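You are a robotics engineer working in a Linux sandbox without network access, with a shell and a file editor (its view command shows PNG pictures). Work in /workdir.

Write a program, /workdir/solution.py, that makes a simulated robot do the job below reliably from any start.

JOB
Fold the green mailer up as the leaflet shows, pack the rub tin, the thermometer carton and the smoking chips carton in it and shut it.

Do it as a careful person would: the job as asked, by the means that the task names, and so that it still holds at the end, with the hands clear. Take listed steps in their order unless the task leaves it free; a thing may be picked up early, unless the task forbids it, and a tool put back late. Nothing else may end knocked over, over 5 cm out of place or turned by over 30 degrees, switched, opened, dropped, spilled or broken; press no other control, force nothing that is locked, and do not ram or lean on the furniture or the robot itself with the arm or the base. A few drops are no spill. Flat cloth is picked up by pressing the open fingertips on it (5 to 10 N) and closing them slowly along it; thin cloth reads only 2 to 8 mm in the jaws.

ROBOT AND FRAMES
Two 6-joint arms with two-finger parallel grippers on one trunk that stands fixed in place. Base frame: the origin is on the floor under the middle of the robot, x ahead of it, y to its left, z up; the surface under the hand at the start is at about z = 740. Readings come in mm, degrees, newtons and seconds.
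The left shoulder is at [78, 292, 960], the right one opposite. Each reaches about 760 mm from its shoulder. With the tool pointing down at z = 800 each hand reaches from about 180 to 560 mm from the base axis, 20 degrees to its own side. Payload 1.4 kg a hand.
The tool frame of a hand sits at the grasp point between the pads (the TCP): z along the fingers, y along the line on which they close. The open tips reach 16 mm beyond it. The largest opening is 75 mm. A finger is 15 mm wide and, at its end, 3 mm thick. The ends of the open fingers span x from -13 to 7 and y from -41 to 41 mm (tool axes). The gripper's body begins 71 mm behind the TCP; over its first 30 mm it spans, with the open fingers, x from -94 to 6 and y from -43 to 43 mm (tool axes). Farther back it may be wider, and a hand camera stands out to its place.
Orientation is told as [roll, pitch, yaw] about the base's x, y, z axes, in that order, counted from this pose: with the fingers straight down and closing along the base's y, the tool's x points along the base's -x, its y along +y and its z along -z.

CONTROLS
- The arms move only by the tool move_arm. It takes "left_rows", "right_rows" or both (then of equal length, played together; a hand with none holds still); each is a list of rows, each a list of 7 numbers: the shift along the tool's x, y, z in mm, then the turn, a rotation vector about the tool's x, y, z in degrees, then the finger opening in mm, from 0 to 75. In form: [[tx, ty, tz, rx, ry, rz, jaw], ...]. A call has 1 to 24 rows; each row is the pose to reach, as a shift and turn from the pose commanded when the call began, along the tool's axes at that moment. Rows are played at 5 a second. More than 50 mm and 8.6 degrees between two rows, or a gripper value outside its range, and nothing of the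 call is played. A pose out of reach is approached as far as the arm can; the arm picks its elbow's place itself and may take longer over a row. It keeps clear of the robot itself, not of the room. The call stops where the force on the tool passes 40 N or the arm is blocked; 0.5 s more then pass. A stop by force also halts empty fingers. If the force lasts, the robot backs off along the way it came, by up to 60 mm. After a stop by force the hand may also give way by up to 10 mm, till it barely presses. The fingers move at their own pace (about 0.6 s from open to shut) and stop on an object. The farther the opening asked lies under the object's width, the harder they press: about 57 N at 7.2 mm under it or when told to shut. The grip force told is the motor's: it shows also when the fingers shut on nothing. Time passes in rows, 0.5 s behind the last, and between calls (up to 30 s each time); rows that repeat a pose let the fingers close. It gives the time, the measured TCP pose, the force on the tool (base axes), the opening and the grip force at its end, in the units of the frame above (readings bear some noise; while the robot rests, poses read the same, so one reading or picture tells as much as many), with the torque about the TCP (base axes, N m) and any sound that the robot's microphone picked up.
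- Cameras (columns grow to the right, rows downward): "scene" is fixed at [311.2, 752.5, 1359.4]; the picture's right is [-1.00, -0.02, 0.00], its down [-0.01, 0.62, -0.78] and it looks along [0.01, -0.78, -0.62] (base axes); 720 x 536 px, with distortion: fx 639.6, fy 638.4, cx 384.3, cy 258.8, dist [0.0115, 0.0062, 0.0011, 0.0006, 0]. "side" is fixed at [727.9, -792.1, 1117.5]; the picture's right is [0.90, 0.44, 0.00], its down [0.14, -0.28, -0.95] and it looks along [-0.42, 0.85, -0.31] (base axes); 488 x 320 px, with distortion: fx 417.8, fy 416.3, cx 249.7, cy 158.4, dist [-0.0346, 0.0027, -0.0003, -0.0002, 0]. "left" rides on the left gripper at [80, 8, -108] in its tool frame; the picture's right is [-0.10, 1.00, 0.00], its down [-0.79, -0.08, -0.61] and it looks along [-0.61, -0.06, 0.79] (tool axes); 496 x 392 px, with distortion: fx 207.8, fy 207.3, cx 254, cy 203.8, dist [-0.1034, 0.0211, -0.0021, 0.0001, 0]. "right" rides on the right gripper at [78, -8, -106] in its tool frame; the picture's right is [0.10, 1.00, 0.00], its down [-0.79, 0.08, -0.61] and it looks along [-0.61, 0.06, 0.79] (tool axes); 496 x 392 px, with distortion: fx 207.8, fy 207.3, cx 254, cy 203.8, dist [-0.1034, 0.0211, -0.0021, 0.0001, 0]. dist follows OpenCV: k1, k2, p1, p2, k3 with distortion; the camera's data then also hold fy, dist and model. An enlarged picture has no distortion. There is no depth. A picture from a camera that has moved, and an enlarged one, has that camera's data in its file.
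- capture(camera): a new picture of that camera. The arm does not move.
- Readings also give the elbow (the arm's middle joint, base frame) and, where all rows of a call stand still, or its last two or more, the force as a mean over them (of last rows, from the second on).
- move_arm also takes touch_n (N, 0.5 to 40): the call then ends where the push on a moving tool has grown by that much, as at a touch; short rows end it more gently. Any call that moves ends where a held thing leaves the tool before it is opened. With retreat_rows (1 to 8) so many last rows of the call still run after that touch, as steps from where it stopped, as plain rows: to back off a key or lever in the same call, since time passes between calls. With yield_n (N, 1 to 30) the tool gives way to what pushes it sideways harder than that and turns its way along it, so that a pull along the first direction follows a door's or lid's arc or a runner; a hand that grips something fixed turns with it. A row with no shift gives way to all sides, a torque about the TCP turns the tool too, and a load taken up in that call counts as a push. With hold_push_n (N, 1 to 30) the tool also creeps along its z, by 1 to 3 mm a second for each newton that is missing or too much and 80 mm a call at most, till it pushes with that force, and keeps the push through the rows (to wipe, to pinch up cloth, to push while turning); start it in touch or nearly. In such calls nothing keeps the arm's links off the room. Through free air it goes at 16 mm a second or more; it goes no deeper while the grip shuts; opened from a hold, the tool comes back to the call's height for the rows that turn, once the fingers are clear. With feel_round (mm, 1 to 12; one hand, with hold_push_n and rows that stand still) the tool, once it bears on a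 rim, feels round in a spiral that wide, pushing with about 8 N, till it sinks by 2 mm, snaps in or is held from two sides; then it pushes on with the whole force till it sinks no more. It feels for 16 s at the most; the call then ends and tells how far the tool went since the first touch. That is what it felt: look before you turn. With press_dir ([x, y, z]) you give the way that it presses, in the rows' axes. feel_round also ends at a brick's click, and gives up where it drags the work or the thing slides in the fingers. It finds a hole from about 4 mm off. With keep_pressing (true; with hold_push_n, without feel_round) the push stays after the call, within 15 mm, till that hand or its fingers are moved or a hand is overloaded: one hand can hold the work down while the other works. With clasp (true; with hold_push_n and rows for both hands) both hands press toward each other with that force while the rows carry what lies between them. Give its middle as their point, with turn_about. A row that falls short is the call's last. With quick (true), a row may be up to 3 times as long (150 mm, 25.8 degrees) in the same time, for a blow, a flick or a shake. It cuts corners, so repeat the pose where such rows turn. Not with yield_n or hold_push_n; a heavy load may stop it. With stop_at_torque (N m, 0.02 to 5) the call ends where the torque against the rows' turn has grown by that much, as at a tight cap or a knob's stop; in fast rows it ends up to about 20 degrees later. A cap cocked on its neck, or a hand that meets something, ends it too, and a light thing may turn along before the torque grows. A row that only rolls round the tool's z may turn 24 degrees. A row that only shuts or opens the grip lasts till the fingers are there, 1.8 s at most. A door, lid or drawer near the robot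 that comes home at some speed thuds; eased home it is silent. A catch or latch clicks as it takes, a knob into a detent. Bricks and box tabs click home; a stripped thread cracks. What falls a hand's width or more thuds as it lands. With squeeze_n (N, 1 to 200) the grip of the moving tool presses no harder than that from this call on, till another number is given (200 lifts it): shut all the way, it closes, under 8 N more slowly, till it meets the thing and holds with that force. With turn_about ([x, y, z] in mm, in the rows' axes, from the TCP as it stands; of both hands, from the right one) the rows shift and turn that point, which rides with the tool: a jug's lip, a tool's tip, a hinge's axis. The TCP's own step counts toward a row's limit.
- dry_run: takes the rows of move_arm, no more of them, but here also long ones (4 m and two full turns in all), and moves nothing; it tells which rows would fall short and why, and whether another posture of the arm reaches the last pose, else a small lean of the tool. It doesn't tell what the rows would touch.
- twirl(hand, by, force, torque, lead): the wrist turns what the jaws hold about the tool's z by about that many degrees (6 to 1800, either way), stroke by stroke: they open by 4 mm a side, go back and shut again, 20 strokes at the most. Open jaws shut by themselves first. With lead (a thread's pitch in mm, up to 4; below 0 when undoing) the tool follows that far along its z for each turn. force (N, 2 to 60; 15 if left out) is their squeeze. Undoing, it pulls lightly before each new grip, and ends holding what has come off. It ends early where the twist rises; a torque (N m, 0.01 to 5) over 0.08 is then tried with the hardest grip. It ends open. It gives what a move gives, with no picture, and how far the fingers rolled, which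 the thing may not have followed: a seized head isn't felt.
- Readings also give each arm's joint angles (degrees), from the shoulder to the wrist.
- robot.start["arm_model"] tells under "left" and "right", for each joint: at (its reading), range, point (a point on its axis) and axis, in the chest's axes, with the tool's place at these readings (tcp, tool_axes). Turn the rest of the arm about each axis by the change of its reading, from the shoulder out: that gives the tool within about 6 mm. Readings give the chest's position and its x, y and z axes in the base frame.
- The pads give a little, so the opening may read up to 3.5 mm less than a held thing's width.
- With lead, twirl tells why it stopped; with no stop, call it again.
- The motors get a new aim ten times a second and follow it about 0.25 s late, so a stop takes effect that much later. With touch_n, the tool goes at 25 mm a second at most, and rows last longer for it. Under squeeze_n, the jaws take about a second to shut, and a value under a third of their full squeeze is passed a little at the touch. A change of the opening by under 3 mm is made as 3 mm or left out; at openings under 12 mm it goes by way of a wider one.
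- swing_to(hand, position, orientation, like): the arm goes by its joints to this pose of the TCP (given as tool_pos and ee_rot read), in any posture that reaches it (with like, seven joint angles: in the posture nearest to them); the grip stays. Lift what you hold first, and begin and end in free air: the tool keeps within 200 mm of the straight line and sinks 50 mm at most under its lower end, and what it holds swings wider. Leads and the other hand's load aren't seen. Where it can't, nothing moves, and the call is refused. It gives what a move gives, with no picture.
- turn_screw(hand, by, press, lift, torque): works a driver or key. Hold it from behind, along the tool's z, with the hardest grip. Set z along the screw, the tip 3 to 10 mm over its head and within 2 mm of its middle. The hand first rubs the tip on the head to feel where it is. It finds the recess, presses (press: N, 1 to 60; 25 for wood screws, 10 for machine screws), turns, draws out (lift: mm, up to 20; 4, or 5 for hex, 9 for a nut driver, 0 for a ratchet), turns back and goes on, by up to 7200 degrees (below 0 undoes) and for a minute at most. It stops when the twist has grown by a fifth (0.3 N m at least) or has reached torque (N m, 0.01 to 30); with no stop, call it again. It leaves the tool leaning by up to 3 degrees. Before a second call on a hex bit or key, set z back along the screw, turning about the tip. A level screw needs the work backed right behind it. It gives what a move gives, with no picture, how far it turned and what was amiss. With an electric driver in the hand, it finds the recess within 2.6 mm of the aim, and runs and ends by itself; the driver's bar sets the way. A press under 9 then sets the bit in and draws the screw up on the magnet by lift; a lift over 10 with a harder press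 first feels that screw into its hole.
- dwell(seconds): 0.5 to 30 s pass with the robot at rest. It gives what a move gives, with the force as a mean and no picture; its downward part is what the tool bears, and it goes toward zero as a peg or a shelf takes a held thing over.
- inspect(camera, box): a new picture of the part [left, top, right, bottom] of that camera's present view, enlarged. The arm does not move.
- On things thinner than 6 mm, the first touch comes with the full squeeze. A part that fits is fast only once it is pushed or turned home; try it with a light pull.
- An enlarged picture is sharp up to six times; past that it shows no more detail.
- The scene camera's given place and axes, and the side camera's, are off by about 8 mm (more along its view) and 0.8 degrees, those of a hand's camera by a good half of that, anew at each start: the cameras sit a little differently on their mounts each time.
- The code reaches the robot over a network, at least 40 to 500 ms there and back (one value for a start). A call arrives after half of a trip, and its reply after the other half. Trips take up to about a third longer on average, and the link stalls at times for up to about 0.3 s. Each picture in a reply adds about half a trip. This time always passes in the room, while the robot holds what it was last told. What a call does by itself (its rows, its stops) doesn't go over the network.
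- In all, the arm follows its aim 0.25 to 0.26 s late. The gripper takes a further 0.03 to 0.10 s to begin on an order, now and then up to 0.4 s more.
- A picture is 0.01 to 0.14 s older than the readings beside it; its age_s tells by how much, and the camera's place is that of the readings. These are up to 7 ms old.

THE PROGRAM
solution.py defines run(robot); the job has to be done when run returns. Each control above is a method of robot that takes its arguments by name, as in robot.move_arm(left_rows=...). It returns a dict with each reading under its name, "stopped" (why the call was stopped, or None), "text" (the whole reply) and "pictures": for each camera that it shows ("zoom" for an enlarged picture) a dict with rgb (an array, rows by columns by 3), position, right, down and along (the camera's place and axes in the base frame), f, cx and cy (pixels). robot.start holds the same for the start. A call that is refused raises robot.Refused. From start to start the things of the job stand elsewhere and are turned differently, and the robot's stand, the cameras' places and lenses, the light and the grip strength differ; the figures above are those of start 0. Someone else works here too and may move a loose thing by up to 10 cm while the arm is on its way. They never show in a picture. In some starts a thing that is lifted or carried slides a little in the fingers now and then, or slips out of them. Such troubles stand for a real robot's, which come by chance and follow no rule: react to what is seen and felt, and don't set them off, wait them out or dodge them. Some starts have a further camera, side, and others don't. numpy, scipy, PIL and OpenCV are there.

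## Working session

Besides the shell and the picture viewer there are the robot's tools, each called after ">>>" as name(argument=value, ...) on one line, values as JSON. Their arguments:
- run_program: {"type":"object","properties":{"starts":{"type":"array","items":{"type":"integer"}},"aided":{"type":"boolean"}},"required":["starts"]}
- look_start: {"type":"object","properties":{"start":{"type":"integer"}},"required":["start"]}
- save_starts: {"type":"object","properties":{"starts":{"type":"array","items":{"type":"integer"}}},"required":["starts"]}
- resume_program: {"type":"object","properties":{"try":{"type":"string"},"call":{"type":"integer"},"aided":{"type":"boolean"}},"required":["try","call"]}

Start 0 reads:
time: 0.0
left_tool_pos: [285.2, 175.2, 1018.3]
left_ee_rot: [0.3, 0.0, -0.1]
left_wrist_force: [-0.5, 0.6, -0.2]
left_ft_torque: [0.01, 0.02, -0.03]
left_width: 75.0
left_gripper_force: 0.0
left_joint angles: [25.0, 6.0, 0.0, 89.5, 84.6, 90.2, 24.9]
left_elbow: [103.0, 279.9, 1223.1]
right_tool_pos: [304.9, -135.3, 998.5]
right_ee_rot: [0.3, 0.0, 0.1]
right_wrist_force: [-0.3, -0.9, -0.8]
right_ft_torque: [0.0, -0.02, 0.01]
right_width: 75.0
right_gripper_force: 0.0
right_joint angles: [29.6, 13.2, 0.0, 85.6, 81.0, 89.7, 29.4]
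right_elbow: [130.0, -259.7, 1216.9]
chest position: [0.1, 0.0, 960.0]
chest axes: [[1.0, -0.0002, 0.0], [0.0002, 1.0, 0.0], [0.0, 0.0, 1.0]]
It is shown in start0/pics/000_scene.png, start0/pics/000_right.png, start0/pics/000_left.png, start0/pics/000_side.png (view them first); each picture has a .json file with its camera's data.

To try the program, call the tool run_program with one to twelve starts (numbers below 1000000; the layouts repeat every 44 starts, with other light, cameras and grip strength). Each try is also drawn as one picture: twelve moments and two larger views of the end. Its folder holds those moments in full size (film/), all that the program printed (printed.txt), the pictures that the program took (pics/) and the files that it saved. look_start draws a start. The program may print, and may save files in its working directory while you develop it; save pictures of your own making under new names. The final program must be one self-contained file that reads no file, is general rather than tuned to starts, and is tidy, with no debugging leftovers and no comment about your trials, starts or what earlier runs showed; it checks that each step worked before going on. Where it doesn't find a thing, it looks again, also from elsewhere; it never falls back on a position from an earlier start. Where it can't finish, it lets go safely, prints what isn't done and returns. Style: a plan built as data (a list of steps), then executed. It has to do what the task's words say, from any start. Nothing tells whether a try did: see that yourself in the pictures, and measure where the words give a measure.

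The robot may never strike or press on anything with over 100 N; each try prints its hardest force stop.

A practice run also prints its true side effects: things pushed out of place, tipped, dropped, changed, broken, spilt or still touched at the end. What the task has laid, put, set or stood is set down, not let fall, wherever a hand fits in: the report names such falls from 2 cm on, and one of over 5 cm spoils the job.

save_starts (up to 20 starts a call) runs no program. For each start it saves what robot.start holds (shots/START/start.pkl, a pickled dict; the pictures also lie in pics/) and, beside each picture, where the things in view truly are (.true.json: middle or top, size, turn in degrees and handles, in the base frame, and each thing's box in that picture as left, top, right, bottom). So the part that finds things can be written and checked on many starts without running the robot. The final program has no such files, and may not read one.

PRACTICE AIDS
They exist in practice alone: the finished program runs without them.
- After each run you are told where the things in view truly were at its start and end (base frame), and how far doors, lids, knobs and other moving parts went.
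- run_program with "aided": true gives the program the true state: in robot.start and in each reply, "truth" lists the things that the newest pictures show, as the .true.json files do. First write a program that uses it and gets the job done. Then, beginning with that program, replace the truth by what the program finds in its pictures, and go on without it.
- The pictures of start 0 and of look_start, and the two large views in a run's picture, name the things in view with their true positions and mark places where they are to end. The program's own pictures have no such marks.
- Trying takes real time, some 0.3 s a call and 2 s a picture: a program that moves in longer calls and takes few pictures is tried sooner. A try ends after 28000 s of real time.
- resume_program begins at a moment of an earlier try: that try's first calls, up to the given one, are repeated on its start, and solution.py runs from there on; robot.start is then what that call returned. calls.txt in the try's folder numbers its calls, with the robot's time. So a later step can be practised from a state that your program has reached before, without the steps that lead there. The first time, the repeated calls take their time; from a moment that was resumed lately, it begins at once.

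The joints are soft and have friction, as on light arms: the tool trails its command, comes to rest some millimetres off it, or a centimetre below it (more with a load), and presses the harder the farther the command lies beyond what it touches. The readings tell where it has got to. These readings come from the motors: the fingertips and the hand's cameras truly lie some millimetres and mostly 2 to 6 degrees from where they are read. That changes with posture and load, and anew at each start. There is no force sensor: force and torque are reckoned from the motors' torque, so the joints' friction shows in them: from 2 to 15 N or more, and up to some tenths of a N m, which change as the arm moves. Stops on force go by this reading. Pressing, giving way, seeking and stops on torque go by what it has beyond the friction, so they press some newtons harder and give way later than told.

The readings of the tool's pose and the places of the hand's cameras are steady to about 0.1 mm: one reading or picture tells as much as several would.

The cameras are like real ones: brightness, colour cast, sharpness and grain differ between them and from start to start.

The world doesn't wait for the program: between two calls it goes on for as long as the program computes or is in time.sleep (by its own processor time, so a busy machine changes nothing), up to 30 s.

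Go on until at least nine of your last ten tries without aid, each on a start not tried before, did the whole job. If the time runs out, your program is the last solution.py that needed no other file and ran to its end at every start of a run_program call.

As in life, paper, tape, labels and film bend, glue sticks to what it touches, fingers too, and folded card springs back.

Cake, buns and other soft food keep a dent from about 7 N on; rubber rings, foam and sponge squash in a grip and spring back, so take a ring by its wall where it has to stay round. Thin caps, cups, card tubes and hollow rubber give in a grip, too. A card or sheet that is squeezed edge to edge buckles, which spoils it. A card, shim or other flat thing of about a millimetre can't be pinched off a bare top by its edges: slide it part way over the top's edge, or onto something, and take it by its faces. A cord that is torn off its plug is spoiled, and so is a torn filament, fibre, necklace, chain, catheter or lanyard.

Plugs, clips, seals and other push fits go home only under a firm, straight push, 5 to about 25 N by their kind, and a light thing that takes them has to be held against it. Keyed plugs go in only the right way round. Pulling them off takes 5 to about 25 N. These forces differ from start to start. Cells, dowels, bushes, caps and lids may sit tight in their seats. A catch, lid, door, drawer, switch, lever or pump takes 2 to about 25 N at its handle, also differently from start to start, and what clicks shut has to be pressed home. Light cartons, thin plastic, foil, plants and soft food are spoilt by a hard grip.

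```bash
cd /workdir; ls -laR . | head -50; nproc; free -g; python3 -V; pip list 2>/dev/null | head -50
```

```text
.:
total 16
drwxr-xr-x  4 agent agent 4096 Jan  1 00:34 .
drwxr-xr-x 22 root  root  4096 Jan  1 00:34 ..
drwxr-xr-x  2 agent agent 4096 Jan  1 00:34 pics
drwxr-xr-x  3 agent agent 4096 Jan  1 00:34 start0

./pics:
total 8
drwxr-xr-x 2 agent agent 4096 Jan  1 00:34 .
drwxr-xr-x 4 agent agent 4096 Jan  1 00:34 ..

./start0:
total 12
drwxr-xr-x 3 agent agent 4096 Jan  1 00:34 .
drwxr-xr-x 4 agent agent 4096 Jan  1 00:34 ..
drwxr-xr-x 2 agent agent 4096 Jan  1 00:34 pics

./start0/pics:
total 1352
drwxr-xr-x 2 agent agent   4096 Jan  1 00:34 .
drwxr-xr-x 3 agent agent   4096 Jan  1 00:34 ..
-rw-r--r-- 1 agent agent    275 Jan  1  1970 000_left.json
-rw-r--r-- 1 agent agent 312941 Jan  1  1970 000_left.png
-rw-r--r-- 1 agent agent    270 Jan  1  1970 000_right.json
-rw-r--r-- 1 agent agent 273443 Jan  1  1970 000_right.png
-rw-r--r-- 1 agent agent    273 Jan  1  1970 000_scene.json
-rw-r--r-- 1 agent agent 516936 Jan  1  1970 000_scene.png
-rw-r--r-- 1 agent agent    275 Jan  1  1970 000_side.json
-rw-r--r-- 1 agent agent 246901 Jan  1  1970 000_side.png
2
               total        used        free      shared  buff/cache   available
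Mem:               3           0           3           0           0           3
Swap:              0           0           0
Python 3.13.15
```

View /workdir/start0/pics/000_scene.png

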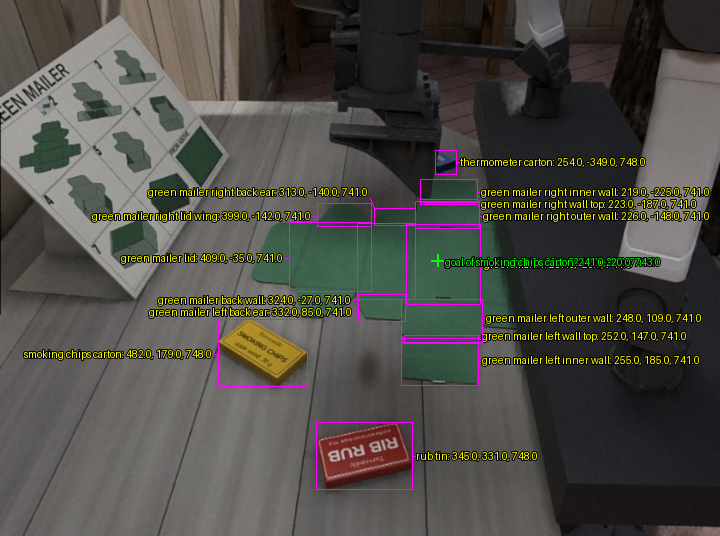

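View /workdir/start0/pics/000_right.png

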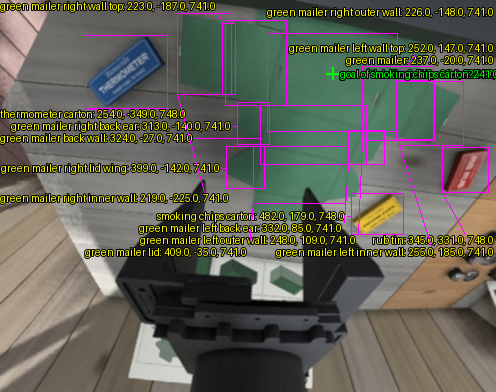

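View /workdir/start0/pics/000_left.png

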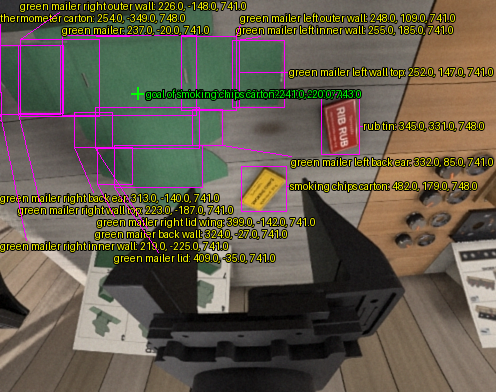

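View /workdir/start0/pics/000_side.png

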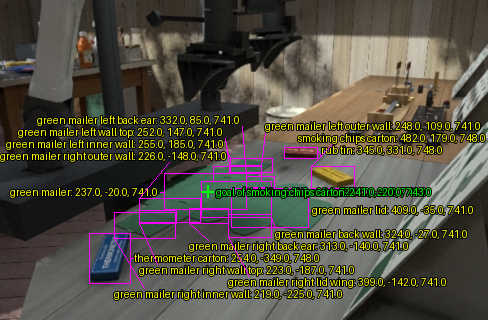

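>>> save_starts(starts=[0,1,2,3,4,5,6,7,8,9,10,11,12,13,14,15,16,17,18,19])

```text
shots/0: start.pkl, pics/000_scene.true.json, pics/000_right.true.json, pics/000_left.true.json, pics/000_side.true.json
shots/1: start.pkl, pics/000_scene.true.json, pics/000_right.true.json, pics/000_left.true.json, pics/000_side.true.json
shots/2: start.pkl, pics/000_scene.true.json, pics/000_right.true.json, pics/000_left.true.json, pics/000_side.true.json
shots/3: start.pkl, pics/000_scene.true.json, pics/000_right.true.json, pics/000_left.true.json, pics/000_side.true.json
shots/4: start.pkl, pics/000_scene.true.json, pics/000_right.true.json, pics/000_left.true.json, pics/000_side.true.json
shots/5: start.pkl, pics/000_scene.true.json, pics/000_right.true.json, pics/000_left.true.json, pics/000_side.true.json
shots/6: start.pkl, pics/000_scene.true.json, pics/000_right.true.json, pics/000_left.true.json, pics/000_side.true.json
shots/7: start.pkl, pics/000_scene.true.json, pics/000_right.true.json, pics/000_left.true.json, pics/000_side.true.json
shots/8: start.pkl, pics/000_scene.true.json, pics/000_right.true.json, pics/000_left.true.json, pics/000_side.true.json
shots/9: start.pkl, pics/000_scene.true.json, pics/000_right.true.json, pics/000_left.true.json, pics/000_side.true.json
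shots/10: start.pkl, pics/000_scene.true.json, pics/000_right.true.json, pics/000_left.true.json, pics/000_side.true.json
shots/11: start.pkl, pics/000_scene.true.json, pics/000_right.true.json, pics/000_left.true.json, pics/000_side.true.json
shots/12: start.pkl, pics/000_scene.true.json, pics/000_right.true.json, pics/000_left.true.json, pics/000_side.true.json
shots/13: start.pkl, pics/000_scene.true.json, pics/000_right.true.json, pics/000_left.true.json, pics/000_side.true.json
shots/14: start.pkl, pics/000_scene.true.json, pics/000_right.true.json, pics/000_left.true.json, pics/000_side.true.json
shots/15: start.pkl, pics/000_scene.true.json, pics/000_right.true.json, pics/000_left.true.json, pics/000_side.true.json
shots/16: start.pkl, pics/000_scene.true.json, pics/000_right.true.json, pics/000_left.true.json, pics/000_side.true.json
shots/17: start.pkl, pics/000_scene.true.json, pics/000_right.true.json, pics/000_left.true.json, pics/000_side.true.json
shots/18: start.pkl, pics/000_scene.true.json, pics/000_right.true.json, pics/000_left.true.json, pics/000_side.true.json
shots/19: start.pkl, pics/000_scene.true.json, pics/000_right.true.json, pics/000_left.true.json, pics/000_side.true.json
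```

```bash
cd /workdir; cat start0/pics/*.json; python3 -c "
import numpy, scipy, cv2, PIL; print(numpy.__version__, scipy.__version__, cv2.__version__, PIL.__version__)"; python3 -c "import matplotlib; print(matplotlib.__version__)"; python3 -c "import mujoco"
```

```text
{"position": [205.5, 184.2, 1124.6], "right": [0.0991, 0.995, 0.0053], "down": [0.7873, -0.0816, 0.6112], "along": [0.6086, -0.0563, -0.7915], "f": 207.8, "cx": 254.0, "cy": 203.8, "fy": 207.3, "dist": [-0.1034, 0.0211, -0.0021, 0.0001, 0], "model": "radial", "age_s": 0.037}{"position": [226.4, -144.2, 1104.2], "right": [-0.1, 0.995, 0.0061], "down": [0.7865, 0.0754, 0.6131], "along": [0.6096, 0.0661, -0.79], "f": 207.8, "cx": 254.0, "cy": 203.8, "fy": 207.3, "dist": [-0.1034, 0.0211, -0.0021, 0.0001, 0], "model": "radial", "age_s": 0.045}{"position": [311.2, 752.5, 1359.4], "right": [-0.9998, -0.0181, 0.0], "down": [-0.0112, 0.6217, -0.7832], "along": [0.0142, -0.783, -0.6218], "f": 639.6, "cx": 384.3, "cy": 258.8, "fy": 638.4, "dist": [0.0115, 0.0062, 0.0011, 0.0006, 0], "model": "radial", "age_s": 0.019}{"position": [727.9, -792.1, 1117.5], "right": [0.8991, 0.4378, 0.0], "down": [0.1355, -0.2783, -0.9509], "along": [-0.4163, 0.8549, -0.3096], "f": 417.8, "cx": 249.7, "cy": 158.4, "fy": 416.3, "dist": [-0.0346, 0.0027, -0.0003, -0.0002, 0], "model": "radial", "age_s": 0.02}2.3.5 1.16.1 4.12.0 12.3.0
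Traceback (most recent call last):
  File "<string>", line 1, in <module>
    import matplotlib; print(matplotlib.__version__)
    ^^^^^^^^^^^^^^^^^
ModuleNotFoundError: No module named 'matplotlib'
```

```bash
cd /workdir; ls shots/0 shots/0/pics; cat shots/0/pics/000_scene.true.json | python3 -m json.tool --compact; python3 -c "
import pickle
d=pickle.load(open('shots/0/start.pkl','rb'))
for k,v in d.items():
    if k=='pictures':
        for c,p in v.items(): print(c,{a:(b if a!='rgb' else b.shape) for a,b in p.items()})
    else: print(k,v)
"
```

```text
shots/0:
pics
start.pkl

shots/0/pics:
000_left.json
000_left.png
000_left.true.json
000_right.json
000_right.png
000_right.true.json
000_scene.json
000_scene.png
000_scene.true.json
000_side.json
000_side.png
000_side.true.json
{"time_s":0.0,"things":[{"name":"green mailer","centre":[237.0,-20.0,741.0],"size":[186.0,103.0,3.0],"yaw":-95.0,"tilt":0,"foot_top_z":[740.0,743.0],"box":[406,224,480,304]},{"name":"rub tin","centre":[345.0,331.0,748.0],"size":[95.0,56.0,16.0],"yaw":16.0,"tilt":0,"foot_top_z":[740.0,756.0],"box":[316,422,412,489]},{"name":"green mailer inside","top":[241.0,-20.0,743.0],"size":[142.0,76.0],"yaw":-95.0},{"name":"thermometer carton","centre":[254.0,-349.0,748.0],"size":[125.0,42.0,16.0],"yaw":124.0,"tilt":0,"foot_top_z":[740.0,756.0],"box":[435,150,456,174]},{"name":"smoking chips carton","centre":[482.0,179.0,748.0],"size":[105.0,54.0,16.0],"yaw":145.0,"tilt":0,"foot_top_z":[740.0,756.0],"box":[218,319,307,386]},{"name":"green mailer right back ear","centre":[313.0,-140.0,741.0],"handles":[[307.0,-156.0,741.0]],"moves":"turns","axis":[-1.0,0.09,0.0],"pivot":[317.0,-117.0,741.0],"now":0.0,"shut_open":[90.0,0.0],"box":[374,208,415,225]},{"name":"green mailer right outer wall","centre":[226.0,-148.0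,741.0],"moves":"turns","axis":[-1.0,0.09,0.0],"pivot":[229.0,-113.0,741.0],"now":-0.0,"shut_open":[90.0,0.0],"box":[415,201,479,228]},{"name":"green mailer right wall top","centre":[223.0,-187.0,741.0],"moves":"turns","axis":[-1.0,0.09,0.0],"pivot":[223.0,-184.0,741.0],"now":-0.0,"shut_open":[90.0,0.0],"box":[420,199,477,204]},{"name":"green mailer right lid wing","centre":[399.0,-142.0,741.0],"handles":[[405.0,-171.0,741.0]],"moves":"turns","axis":[-1.0,0.09,0.0],"pivot":[400.0,-116.0,741.0],"now":0.0,"shut_open":[90.0,0.0],"box":[317,203,371,226]},{"name":"green mailer left inner wall","centre":[255.0,185.0,741.0],"handles":[[257.0,212.0,741.0]],"moves":"turns","axis":[1.0,-0.09,0.0],"pivot":[252.0,151.0,741.0],"now":-0.0,"shut_open":[90.0,0.0],"box":[401,338,478,385]},{"name":"green mailer left wall top","centre":[252.0,147.0,741.0],"moves":"turns","axis":[1.0,-0.09,0.0],"pivot":[251.0,144.0,741.0],"now":-0.0,"shut_open":[90.0,0.0],"box":[404,335,478,343]},{"name":"green mailer back wall","centre":[324.0,-27.0,741.0],"moves":"turns","axis":[-0.09,-1.0,0.0],"pivot":[288.0,-24.0,741.0],"now":-0.0,"shut_open":[90.0,0.0],"box":[357,223,415,299]},{"name":"green mailer right inner wall","centre":[219.0,-225.0,741.0],"handles":[[217.0,-252.0,741.0]],"moves":"turns","axis":[-1.0,0.09,0.0],"pivot":[222.0,-190.0,741.0],"now":-0.0,"shut_open":[90.0,0.0],"box":[420,179,477,202]},{"name":"green mailer left outer wall","centre":[248.0,109.0,741.0],"moves":"turns","axis":[1.0,-0.09,0.0],"pivot":[245.0,73.0,741.0],"now":-0.0,"shut_open":[90.0,0.0],"box":[401,299,482,342]},{"name":"green mailer left back ear","centre":[332.0,85.0,741.0],"handles":[[330.0,102.0,741.0]],"moves":"turns","axis":[1.0,-0.09,0.0],"pivot":[332.0,62.0,741.0],"now":0.0,"shut_open":[90.0,0.0],"box":[358,294,405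,321]},{"name":"green mailer lid","centre":[409.0,-35.0,741.0],"moves":"turns","axis":[-0.09,-1.0,0.0],"pivot":[359.0,-30.0,741.0],"now":-0.0,"shut_open":[90.0,0.0],"box":[289,222,371,291]}]}
stopped None
text time: 0.0
left_tool_pos: [285.2, 175.2, 1018.3]
left_ee_rot: [0.3, 0.0, -0.1]
left_wrist_force: [-0.5, 0.6, -0.2]
left_ft_torque: [0.01, 0.02, -0.03]
left_width: 75.0
left_gripper_force: 0.0
left_joint angles: [25.0, 6.0, 0.0, 89.5, 84.6, 90.2, 24.9]
left_elbow: [103.0, 279.9, 1223.1]
right_tool_pos: [304.9, -135.3, 998.5]
right_ee_rot: [0.3, 0.0, 0.1]
right_wrist_force: [-0.3, -0.9, -0.8]
right_ft_torque: [0.0, -0.02, 0.01]
right_width: 75.0
right_gripper_force: 0.0
right_joint angles: [29.6, 13.2, 0.0, 85.6, 81.0, 89.7, 29.4]
right_elbow: [130.0, -259.7, 1216.9]
chest position: [0.1, 0.0, 960.0]
chest axes: [[1.0, -0.0002, 0.0], [0.0002, 1.0, 0.0], [0.0, 0.0, 1.0]]
time 0.0
left_tool_pos [285.2, 175.2, 1018.3]
left_ee_rot [0.3, 0.0, -0.1]
left_wrist_force [-0.5, 0.6, -0.2]
left_ft_torque [0.01, 0.02, -0.03]
left_width 75.0
left_gripper_force 0.0
left_joint angles [25.0, 6.0, 0.0, 89.5, 84.6, 90.2, 24.9]
left_elbow [103.0, 279.9, 1223.1]
right_tool_pos [304.9, -135.3, 998.5]
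right_ee_rot [0.3, 0.0, 0.1]
right_wrist_force [-0.3, -0.9, -0.8]
right_ft_torque [0.0, -0.02, 0.01]
right_width 75.0
right_gripper_force 0.0
right_joint angles [29.6, 13.2, 0.0, 85.6, 81.0, 89.7, 29.4]
right_elbow [130.0, -259.7, 1216.9]
chest position [0.1, 0.0, 960.0]
chest axes [[1.0, -0.0002, 0.0], [0.0002, 1.0, 0.0], [0.0, 0.0, 1.0]]
scene {'position': array([ 311.2,  752.5, 1359.4]), 'right': array([-0.9998, -0.0181,  0.    ]), 'down': array([-0.0112,  0.6217, -0.7832]), 'along': array([ 0.0142, -0.783 , -0.6218]), 'f': 639.6, 'cx': 384.3, 'cy': 258.8, 'fy': 638.4, 'dist': array([0.0115, 0.0062, 0.0011, 0.0006, 0.    ]), 'model': 'radial', 'age_s': 0.019, 'rgb': (536, 720, 3)}
right {'position': array([ 226.4, -144.2, 1104.2]), 'right': array([-0.1   ,  0.995 ,  0.0061]), 'down': array([0.7865, 0.0754, 0.6131]), 'along': array([ 0.6096,  0.0661, -0.79  ]), 'f': 207.8, 'cx': 254.0, 'cy': 203.8, 'fy': 207.3, 'dist': array([-1.034e-01,  2.110e-02, -2.100e-03,  1.000e-04,  0.000e+00]), 'model': 'radial', 'age_s': 0.045, 'rgb': (392, 496, 3)}
left {'position': array([ 205.5,  184.2, 1124.6]), 'right': array([0.0991, 0.995 , 0.0053]), 'down': array([ 0.7873, -0.0816,  0.6112]), 'along': array([ 0.6086, -0.0563, -0.7915]), 'f': 207.8, 'cx': 254.0, 'cy': 203.8, 'fy': 207.3, 'dist': array([-1.034e-01,  2.110e-02, -2.100e-03,  1.000e-04,  0.000e+00]), 'model': 'radial', 'age_s': 0.037, 'rgb': (392, 496, 3)}
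side {'position': array([ 727.9, -792.1, 1117.5]), 'right': array([0.8991, 0.4378, 0.    ]), 'down': array([ 0.1355, -0.2783, -0.9509]), 'along': array([-0.4163,  0.8549, -0.3096]), 'f': 417.8, 'cx': 249.7, 'cy': 158.4, 'fy': 416.3, 'dist': array([-0.0346,  0.0027, -0.0003, -0.0002,  0.    ]), 'model': 'radial', 'age_s': 0.02, 'rgb': (320, 488, 3)}
arm_model {'left': {'at': [24.99, 6.02, 0.0, 89.51, 84.63, 90.23, 24.9], 'range': [[-148.0, 173.0], [-88.0, 118.0], [0.0, 0.0], [2.0, 175.0], [-88.0, 88.0], [2.0, 178.0], [-118.0, 118.0]], 'point': [[60.0, 300.0, -40.9], [78.1, 291.5, 0.0], [78.1, 291.5, 0.0], [103.2, 279.8, 262.5], [329.5, 174.3, 298.6], [365.1, 157.8, 224.5], [329.3, 174.6, 189.3]], 'axis': [[0.0, 0.0, -1.0], [0.4225, 0.9064, 0.0], [0.0, 0.0, 0.0], [0.4225, 0.9064, 0.0], [0.4225, 0.9064, 0.0], [0.9063, -0.4225, -0.0029], [0.0009, -0.0049, 1.0]], 'slides': [False, False, False, False, False, False, False], 'tcp': [285.2, 175.3, 58.4], 'tool_axes': [[-1.0, 0.0016, 0.0009], [0.0016, 1.0, 0.0049], [-0.0009, 0.0049, -1.0]]}, 'right': {'at': [29.59, 13.2, 0.0, 85.57, 81.05, 89.73, 29.44], 'range': [[-148.0, 173.0], [-88.0, 118.0], [0.0, 0.0], [2.0, 175.0], [-88.0, 88.0], [2.0, 178.0], [-118.0, 118.0]], 'point': [[60.0, -300.0, -40.9], [77.4, -290.1, 0.0], [77.4, -290.1, 0.0], [129.8, -260.3, 257.0], [348.3, -136.2, 279.0], [382.9, -116.6, 205.1], [348.5, -136.0, 169.7]], 'axis': [[0.0, 0.0, 1.0], [-0.4938, 0.8696, 0.0], [0.0, 0.0, 0.0], [-0.4938, 0.8696, 0.0], [-0.4938, 0.8696, 0.0], [-0.8696, -0.4938, -0.0031], [0.0004, 0.0056, -1.0]], 'slides': [False, False, False, False, False, False, False], 'tcp': [304.6, -135.3, 38.6], 'tool_axes': [[-1.0, -0.0027, -0.0004], [-0.0027, 1.0, 0.0056], [0.0004, 0.0056, -1.0]]}}
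```

>>> save_starts(starts=[20,21,22,23,24,25,26,27,28,29,30,31,32,33,34,35,36,37,38,39])

```text
shots/20: start.pkl, pics/000_scene.true.json, pics/000_right.true.json, pics/000_left.true.json, pics/000_side.true.json
shots/21: start.pkl, pics/000_scene.true.json, pics/000_right.true.json, pics/000_left.true.json, pics/000_side.true.json
shots/22: start.pkl, pics/000_scene.true.json, pics/000_right.true.json, pics/000_left.true.json, pics/000_side.true.json
shots/23: start.pkl, pics/000_scene.true.json, pics/000_right.true.json, pics/000_left.true.json, pics/000_side.true.json
shots/24: start.pkl, pics/000_scene.true.json, pics/000_right.true.json, pics/000_left.true.json, pics/000_side.true.json
shots/25: start.pkl, pics/000_scene.true.json, pics/000_right.true.json, pics/000_left.true.json, pics/000_side.true.json
shots/26: start.pkl, pics/000_scene.true.json, pics/000_right.true.json, pics/000_left.true.json, pics/000_side.true.json
shots/27: start.pkl, pics/000_scene.true.json, pics/000_right.true.json, pics/000_left.true.json, pics/000_side.true.json
shots/28: start.pkl, pics/000_scene.true.json, pics/000_right.true.json, pics/000_left.true.json, pics/000_side.true.json
shots/29: start.pkl, pics/000_scene.true.json, pics/000_right.true.json, pics/000_left.true.json, pics/000_side.true.json
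shots/30: start.pkl, pics/000_scene.true.json, pics/000_right.true.json, pics/000_left.true.json, pics/000_side.true.json
shots/31: start.pkl, pics/000_scene.true.json, pics/000_right.true.json, pics/000_left.true.json, pics/000_side.true.json
shots/32: start.pkl, pics/000_scene.true.json, pics/000_right.true.json, pics/000_left.true.json, pics/000_side.true.json
shots/33: start.pkl, pics/000_scene.true.json, pics/000_right.true.json, pics/000_left.true.json, pics/000_side.true.json
shots/34: start.pkl, pics/000_scene.true.json, pics/000_right.true.json, pics/000_left.true.json, pics/000_side.true.json
shots/35: start.pkl, pics/000_scene.true.json, pics/000_right.true.json, pics/000_left.true.json, pics/000_side.true.json
shots/36: start.pkl, pics/000_scene.true.json, pics/000_right.true.json, pics/000_left.true.json, pics/000_side.true.json
shots/37: start.pkl, pics/000_scene.true.json, pics/000_right.true.json, pics/000_left.true.json, pics/000_side.true.json
shots/38: start.pkl, pics/000_scene.true.json, pics/000_right.true.json, pics/000_left.true.json, pics/000_side.true.json
shots/39: start.pkl, pics/000_scene.true.json, pics/000_right.true.json, pics/000_left.true.json, pics/000_side.true.json
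```

>>> save_starts(starts=[40,41,42,43,44,45,46,47])

```text
shots/40: start.pkl, pics/000_scene.true.json, pics/000_right.true.json, pics/000_left.true.json, pics/000_side.true.json
shots/41: start.pkl, pics/000_scene.true.json, pics/000_right.true.json, pics/000_left.true.json, pics/000_side.true.json
shots/42: start.pkl, pics/000_scene.true.json, pics/000_right.true.json, pics/000_left.true.json, pics/000_side.true.json
shots/43: start.pkl, pics/000_scene.true.json, pics/000_right.true.json, pics/000_left.true.json, pics/000_side.true.json
shots/44: start.pkl, pics/000_scene.true.json, pics/000_right.true.json, pics/000_left.true.json, pics/000_side.true.json
shots/45: start.pkl, pics/000_scene.true.json, pics/000_right.true.json, pics/000_left.true.json, pics/000_side.true.json
shots/46: start.pkl, pics/000_scene.true.json, pics/000_right.true.json, pics/000_left.true.json, pics/000_side.true.json
shots/47: start.pkl, pics/000_scene.true.json, pics/000_right.true.json, pics/000_left.true.json, pics/000_side.true.json
```

```bash
cd /workdir; mkdir -p v; cat > tmp1.py <<'E'
import pickle, json, glob, numpy as np, cv2
from PIL import Image
ims=[]
for s in range(40):
    d=pickle.load(open(f'shots/{s}/start.pkl','rb'))
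    th={}
    for f in glob.glob(f'shots/{s}/pics/*.true.json'):
        for t in json.load(open(f))['things']: th[t['name']]=t
    o=[f"{s}"]
    for n in ['green mailer','green mailer inside','rub tin','thermometer carton','smoking chips carton']:
        t=th.get(n)
        if t: o.append(f"{[int(x) for x in t.get('centre',t.get('top'))]} {[int(x) for x in t['size']]} {int(t['yaw'])}")
        else: o.append('none')
    print(' | '.join(o), 'side' in d['pictures'], len(th))
    if s==0: print(list(th))
    ims.append(cv2.resize(d['pictures']['scene']['rgb'],(480,357),interpolation=cv2.INTER_AREA))
for k in range(3):
    g=np.vstack([np.hstack(ims[k*12+r*4:k*12+r*4+4]) for r in range(3)])
    Image.fromarray(g).save(f'v/grid{k}.png')
E
python3 tmp1.py
```

```text
0 | [237, -20, 741] [186, 103, 3] -95 | [241, -20, 743] [142, 76] -95 | [345, 331, 748] [95, 56, 16] 16 | [254, -349, 748] [125, 42, 16] 124 | [482, 179, 748] [105, 54, 16] 145 True 16
['green mailer', 'rub tin', 'green mailer inside', 'thermometer carton', 'smoking chips carton', 'green mailer right back ear', 'green mailer right outer wall', 'green mailer right wall top', 'green mailer right lid wing', 'green mailer left inner wall', 'green mailer left wall top', 'green mailer back wall', 'green mailer right inner wall', 'green mailer left outer wall', 'green mailer left back ear', 'green mailer lid']
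1 | [424, -62, 741] [186, 103, 3] -173 | [424, -66, 743] [142, 76] -173 | [533, 311, 748] [95, 56, 16] -34 | [346, -357, 748] [125, 42, 16] -34 | [398, 368, 748] [105, 54, 16] -2 True 16
2 | [379, -186, 741] [186, 103, 3] -87 | [383, -186, 743] [142, 76] -87 | [635, 91, 748] [95, 56, 16] 36 | [522, -478, 748] [125, 42, 16] -112 | [507, 61, 748] [105, 54, 16] -121 True 16
3 | [305, -57, 741] [186, 103, 3] -110 | [308, -58, 743] [142, 76] -110 | [243, 347, 748] [95, 56, 16] 46 | [449, -352, 748] [125, 42, 16] -106 | [393, 271, 748] [105, 54, 16] -56 True 16
4 | [239, -24, 741] [186, 103, 3] -92 | [243, -24, 743] [142, 76] -92 | [479, 224, 748] [95, 56, 16] 147 | [484, -279, 748] [125, 42, 16] 84 | [312, 316, 748] [105, 54, 16] -81 True 16
5 | [408, -20, 741] [186, 103, 3] -106 | [412, -21, 743] [142, 76] -106 | [326, 375, 748] [95, 56, 16] 74 | [567, -343, 748] [125, 42, 16] -48 | [638, 296, 748] [105, 54, 16] 67 True 16
6 | [299, -128, 741] [186, 103, 3] -100 | [303, -129, 743] [142, 76] -100 | [225, 258, 748] [95, 56, 16] 180 | [543, -355, 748] [125, 42, 16] 59 | [447, 323, 748] [105, 54, 16] -173 True 16
7 | [278, -39, 741] [186, 103, 3] -107 | [282, -40, 743] [142, 76] -107 | [231, 351, 748] [95, 56, 16] 131 | [441, -298, 748] [125, 42, 16] -89 | [493, 213, 748] [105, 54, 16] 136 True 16
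8 | [340, 16, 741] [186, 103, 3] -67 | [344, 18, 743] [142, 76] -67 | [262, 367, 748] [95, 56, 16] 133 | [501, -294, 748] [125, 42, 16] 119 | [465, 289, 748] [105, 54, 16] -63 True 16
9 | [403, -127, 741] [186, 103, 3] -66 | [407, -125, 743] [142, 76] -66 | [395, 237, 748] [95, 56, 16] 178 | [482, -491, 748] [125, 42, 16] 115 | [588, 225, 748] [105, 54, 16] -146 True 16
10 | [321, 66, 741] [186, 103, 3] -118 | [324, 64, 743] [142, 76] -118 | [374, 375, 748] [95, 56, 16] -114 | [447, -229, 748] [125, 42, 16] -98 | [542, 378, 748] [105, 54, 16] -64 True 16
11 | [235, 30, 741] [186, 103, 3] -94 | [239, 29, 743] [142, 76] -94 | [406, 345, 748] [95, 56, 16] -54 | [414, -285, 748] [125, 42, 16] 56 | [439, 199, 748] [105, 54, 16] 132 True 16
12 | [333, 211, 741] [186, 103, 3] -126 | [336, 209, 743] [142, 76] -126 | [553, 440, 748] [95, 56, 16] 155 | [495, -204, 748] [125, 42, 16] -110 | [253, 457, 748] [105, 54, 16] 98 True 16
13 | [292, -29, 741] [186, 103, 3] -78 | [296, -28, 743] [142, 76] -78 | [323, 328, 748] [95, 56, 16] 46 | [293, -405, 748] [125, 42, 16] -121 | [458, 258, 748] [105, 54, 16] 150 True 16
14 | [256, -102, 741] [186, 103, 3] -100 | [260, -103, 743] [142, 76] -100 | [301, 252, 748] [95, 56, 16] -54 | [451, -384, 748] [125, 42, 16] -122 | [460, 131, 748] [105, 54, 16] -167 True 16
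15 | [332, -63, 741] [186, 103, 3] -109 | [336, -64, 743] [142, 76] -109 | [568, 188, 748] [95, 56, 16] 33 | [498, -313, 748] [125, 42, 16] 33 | [538, 327, 748] [105, 54, 16] 76 True 16
16 | [384, 6, 741] [186, 103, 3] -92 | [388, 6, 743] [142, 76] -92 | [377, 312, 748] [95, 56, 16] 58 | [599, -280, 748] [125, 42, 16] 98 | [612, 310, 748] [105, 54, 16] -140 True 16
17 | [414, 46, 741] [186, 103, 3] -68 | [418, 48, 743] [142, 76] -68 | [495, 419, 748] [95, 56, 16] -116 | [446, -291, 748] [125, 42, 16] 160 | [634, 373, 748] [105, 54, 16] -158 True 16
18 | [239, 58, 741] [186, 103, 3] -84 | [242, 59, 743] [142, 76] -84 | [320, 382, 748] [95, 56, 16] 100 | [470, -213, 748] [125, 42, 16] 42 | [456, 298, 748] [105, 54, 16] 151 True 16
19 | [453, 9, 741] [186, 103, 3] -97 | [457, 8, 743] [142, 76] -97 | [361, 364, 748] [95, 56, 16] -55 | [571, -244, 748] [125, 42, 16] 132 | [648, 390, 748] [105, 54, 16] -37 True 16
20 | [420, -9, 741] [186, 103, 3] 91 | [416, -10, 743] [142, 76] 91 | [220, 265, 748] [95, 56, 16] -161 | [340, -394, 748] [125, 42, 16] -120 | [392, 338, 748] [105, 54, 16] 57 True 16
21 | [467, 43, 741] [186, 103, 3] -144 | [469, 40, 743] [142, 76] -144 | [479, 256, 748] [95, 56, 16] -142 | [528, -385, 748] [125, 42, 16] -49 | [547, 363, 748] [105, 54, 16] 16 True 16
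22 | [248, -113, 741] [186, 103, 3] -98 | [251, -114, 743] [142, 76] -98 | [295, 186, 748] [95, 56, 16] -101 | [338, -496, 748] [125, 42, 16] 59 | [401, 115, 748] [105, 54, 16] 87 True 16
23 | [471, -160, 741] [186, 103, 3] 88 | [467, -160, 743] [142, 76] 88 | [510, 183, 748] [95, 56, 16] -180 | [344, -421, 748] [125, 42, 16] 145 | [377, 250, 748] [105, 54, 16] -25 True 16
24 | [549, -114, 741] [186, 103, 3] 69 | [546, -112, 743] [142, 76] 69 | [469, 206, 748] [95, 56, 16] 4 | [534, -365, 748] [125, 42, 16] -149 | [516, 309, 748] [105, 54, 16] 35 True 16
25 | [225, -120, 741] [186, 103, 3] -91 | [229, -120, 743] [142, 76] -91 | [297, 227, 748] [95, 56, 16] -149 | [318, -462, 748] [125, 42, 16] 138 | [458, 130, 748] [105, 54, 16] 105 True 16
26 | [360, 74, 741] [186, 103, 3] -95 | [364, 73, 743] [142, 76] -95 | [304, 475, 748] [95, 56, 16] -178 | [400, -317, 748] [125, 42, 16] 82 | [541, 381, 748] [105, 54, 16] 38 True 16
27 | [400, 2, 741] [186, 103, 3] -159 | [401, -2, 743] [142, 76] -159 | [242, 212, 748] [95, 56, 16] 71 | [260, -434, 748] [125, 42, 16] 19 | [393, 253, 748] [105, 54, 16] -48 True 16
28 | [431, -2, 741] [186, 103, 3] -108 | [434, -3, 743] [142, 76] -108 | [330, 348, 748] [95, 56, 16] -103 | [608, -301, 748] [125, 42, 16] 2 | [489, 343, 748] [105, 54, 16] 128 True 16
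29 | [479, -1, 741] [186, 103, 3] -139 | [482, -4, 743] [142, 76] -139 | [391, 256, 748] [95, 56, 16] 47 | [437, -363, 748] [125, 42, 16] -20 | [571, 257, 748] [105, 54, 16] 162 True 16
30 | [414, 30, 741] [186, 103, 3] -35 | [417, 33, 743] [142, 76] -35 | [310, 347, 748] [95, 56, 16] -94 | [369, -343, 748] [125, 42, 16] -15 | [432, 364, 748] [105, 54, 16] 115 True 16
31 | [276, -13, 741] [186, 103, 3] -113 | [279, -14, 743] [142, 76] -113 | [302, 360, 748] [95, 56, 16] 153 | [375, -365, 748] [125, 42, 16] 55 | [459, 306, 748] [105, 54, 16] 128 True 16
32 | [485, -22, 741] [186, 103, 3] -145 | [487, -25, 743] [142, 76] -145 | [300, 120, 748] [95, 56, 16] 48 | [559, -474, 748] [125, 42, 16] 129 | [484, 209, 748] [105, 54, 16] 44 True 16
33 | [307, 28, 741] [186, 103, 3] -63 | [310, 30, 743] [142, 76] -63 | [325, 252, 748] [95, 56, 16] -161 | [453, -475, 748] [125, 42, 16] 173 | [508, 296, 748] [105, 54, 16] 130 True 16
34 | [307, 73, 741] [186, 103, 3] -72 | [311, 74, 743] [142, 76] -72 | [503, 293, 748] [95, 56, 16] 50 | [393, -285, 748] [125, 42, 16] 113 | [391, 424, 748] [105, 54, 16] -154 True 16
35 | [547, -136, 741] [186, 103, 3] 109 | [543, -137, 743] [142, 76] 109 | [639, 146, 748] [95, 56, 16] 28 | [445, -385, 748] [125, 42, 16] -22 | [404, 158, 748] [105, 54, 16] 112 True 16
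36 | [415, -57, 741] [186, 103, 3] -122 | [418, -59, 743] [142, 76] -122 | [372, 167, 748] [95, 56, 16] 9 | [544, -376, 748] [125, 42, 16] -19 | [384, 296, 748] [105, 54, 16] 98 True 16
37 | [407, -64, 741] [186, 103, 3] -104 | [411, -65, 743] [142, 76] -104 | [506, 282, 748] [95, 56, 16] 101 | [591, -482, 748] [125, 42, 16] 105 | [602, 124, 748] [105, 54, 16] 122 True 16
38 | [402, -108, 741] [186, 103, 3] -91 | [406, -108, 743] [142, 76] -91 | [432, 202, 748] [95, 56, 16] -108 | [522, -451, 748] [125, 42, 16] 39 | [603, 112, 748] [105, 54, 16] 31 True 16
39 | [298, -99, 741] [186, 103, 3] -70 | [302, -97, 743] [142, 76] -70 | [203, 327, 748] [95, 56, 16] -116 | [269, -343, 748] [125, 42, 16] -88 | [348, 167, 748] [105, 54, 16] -97 True 16
```

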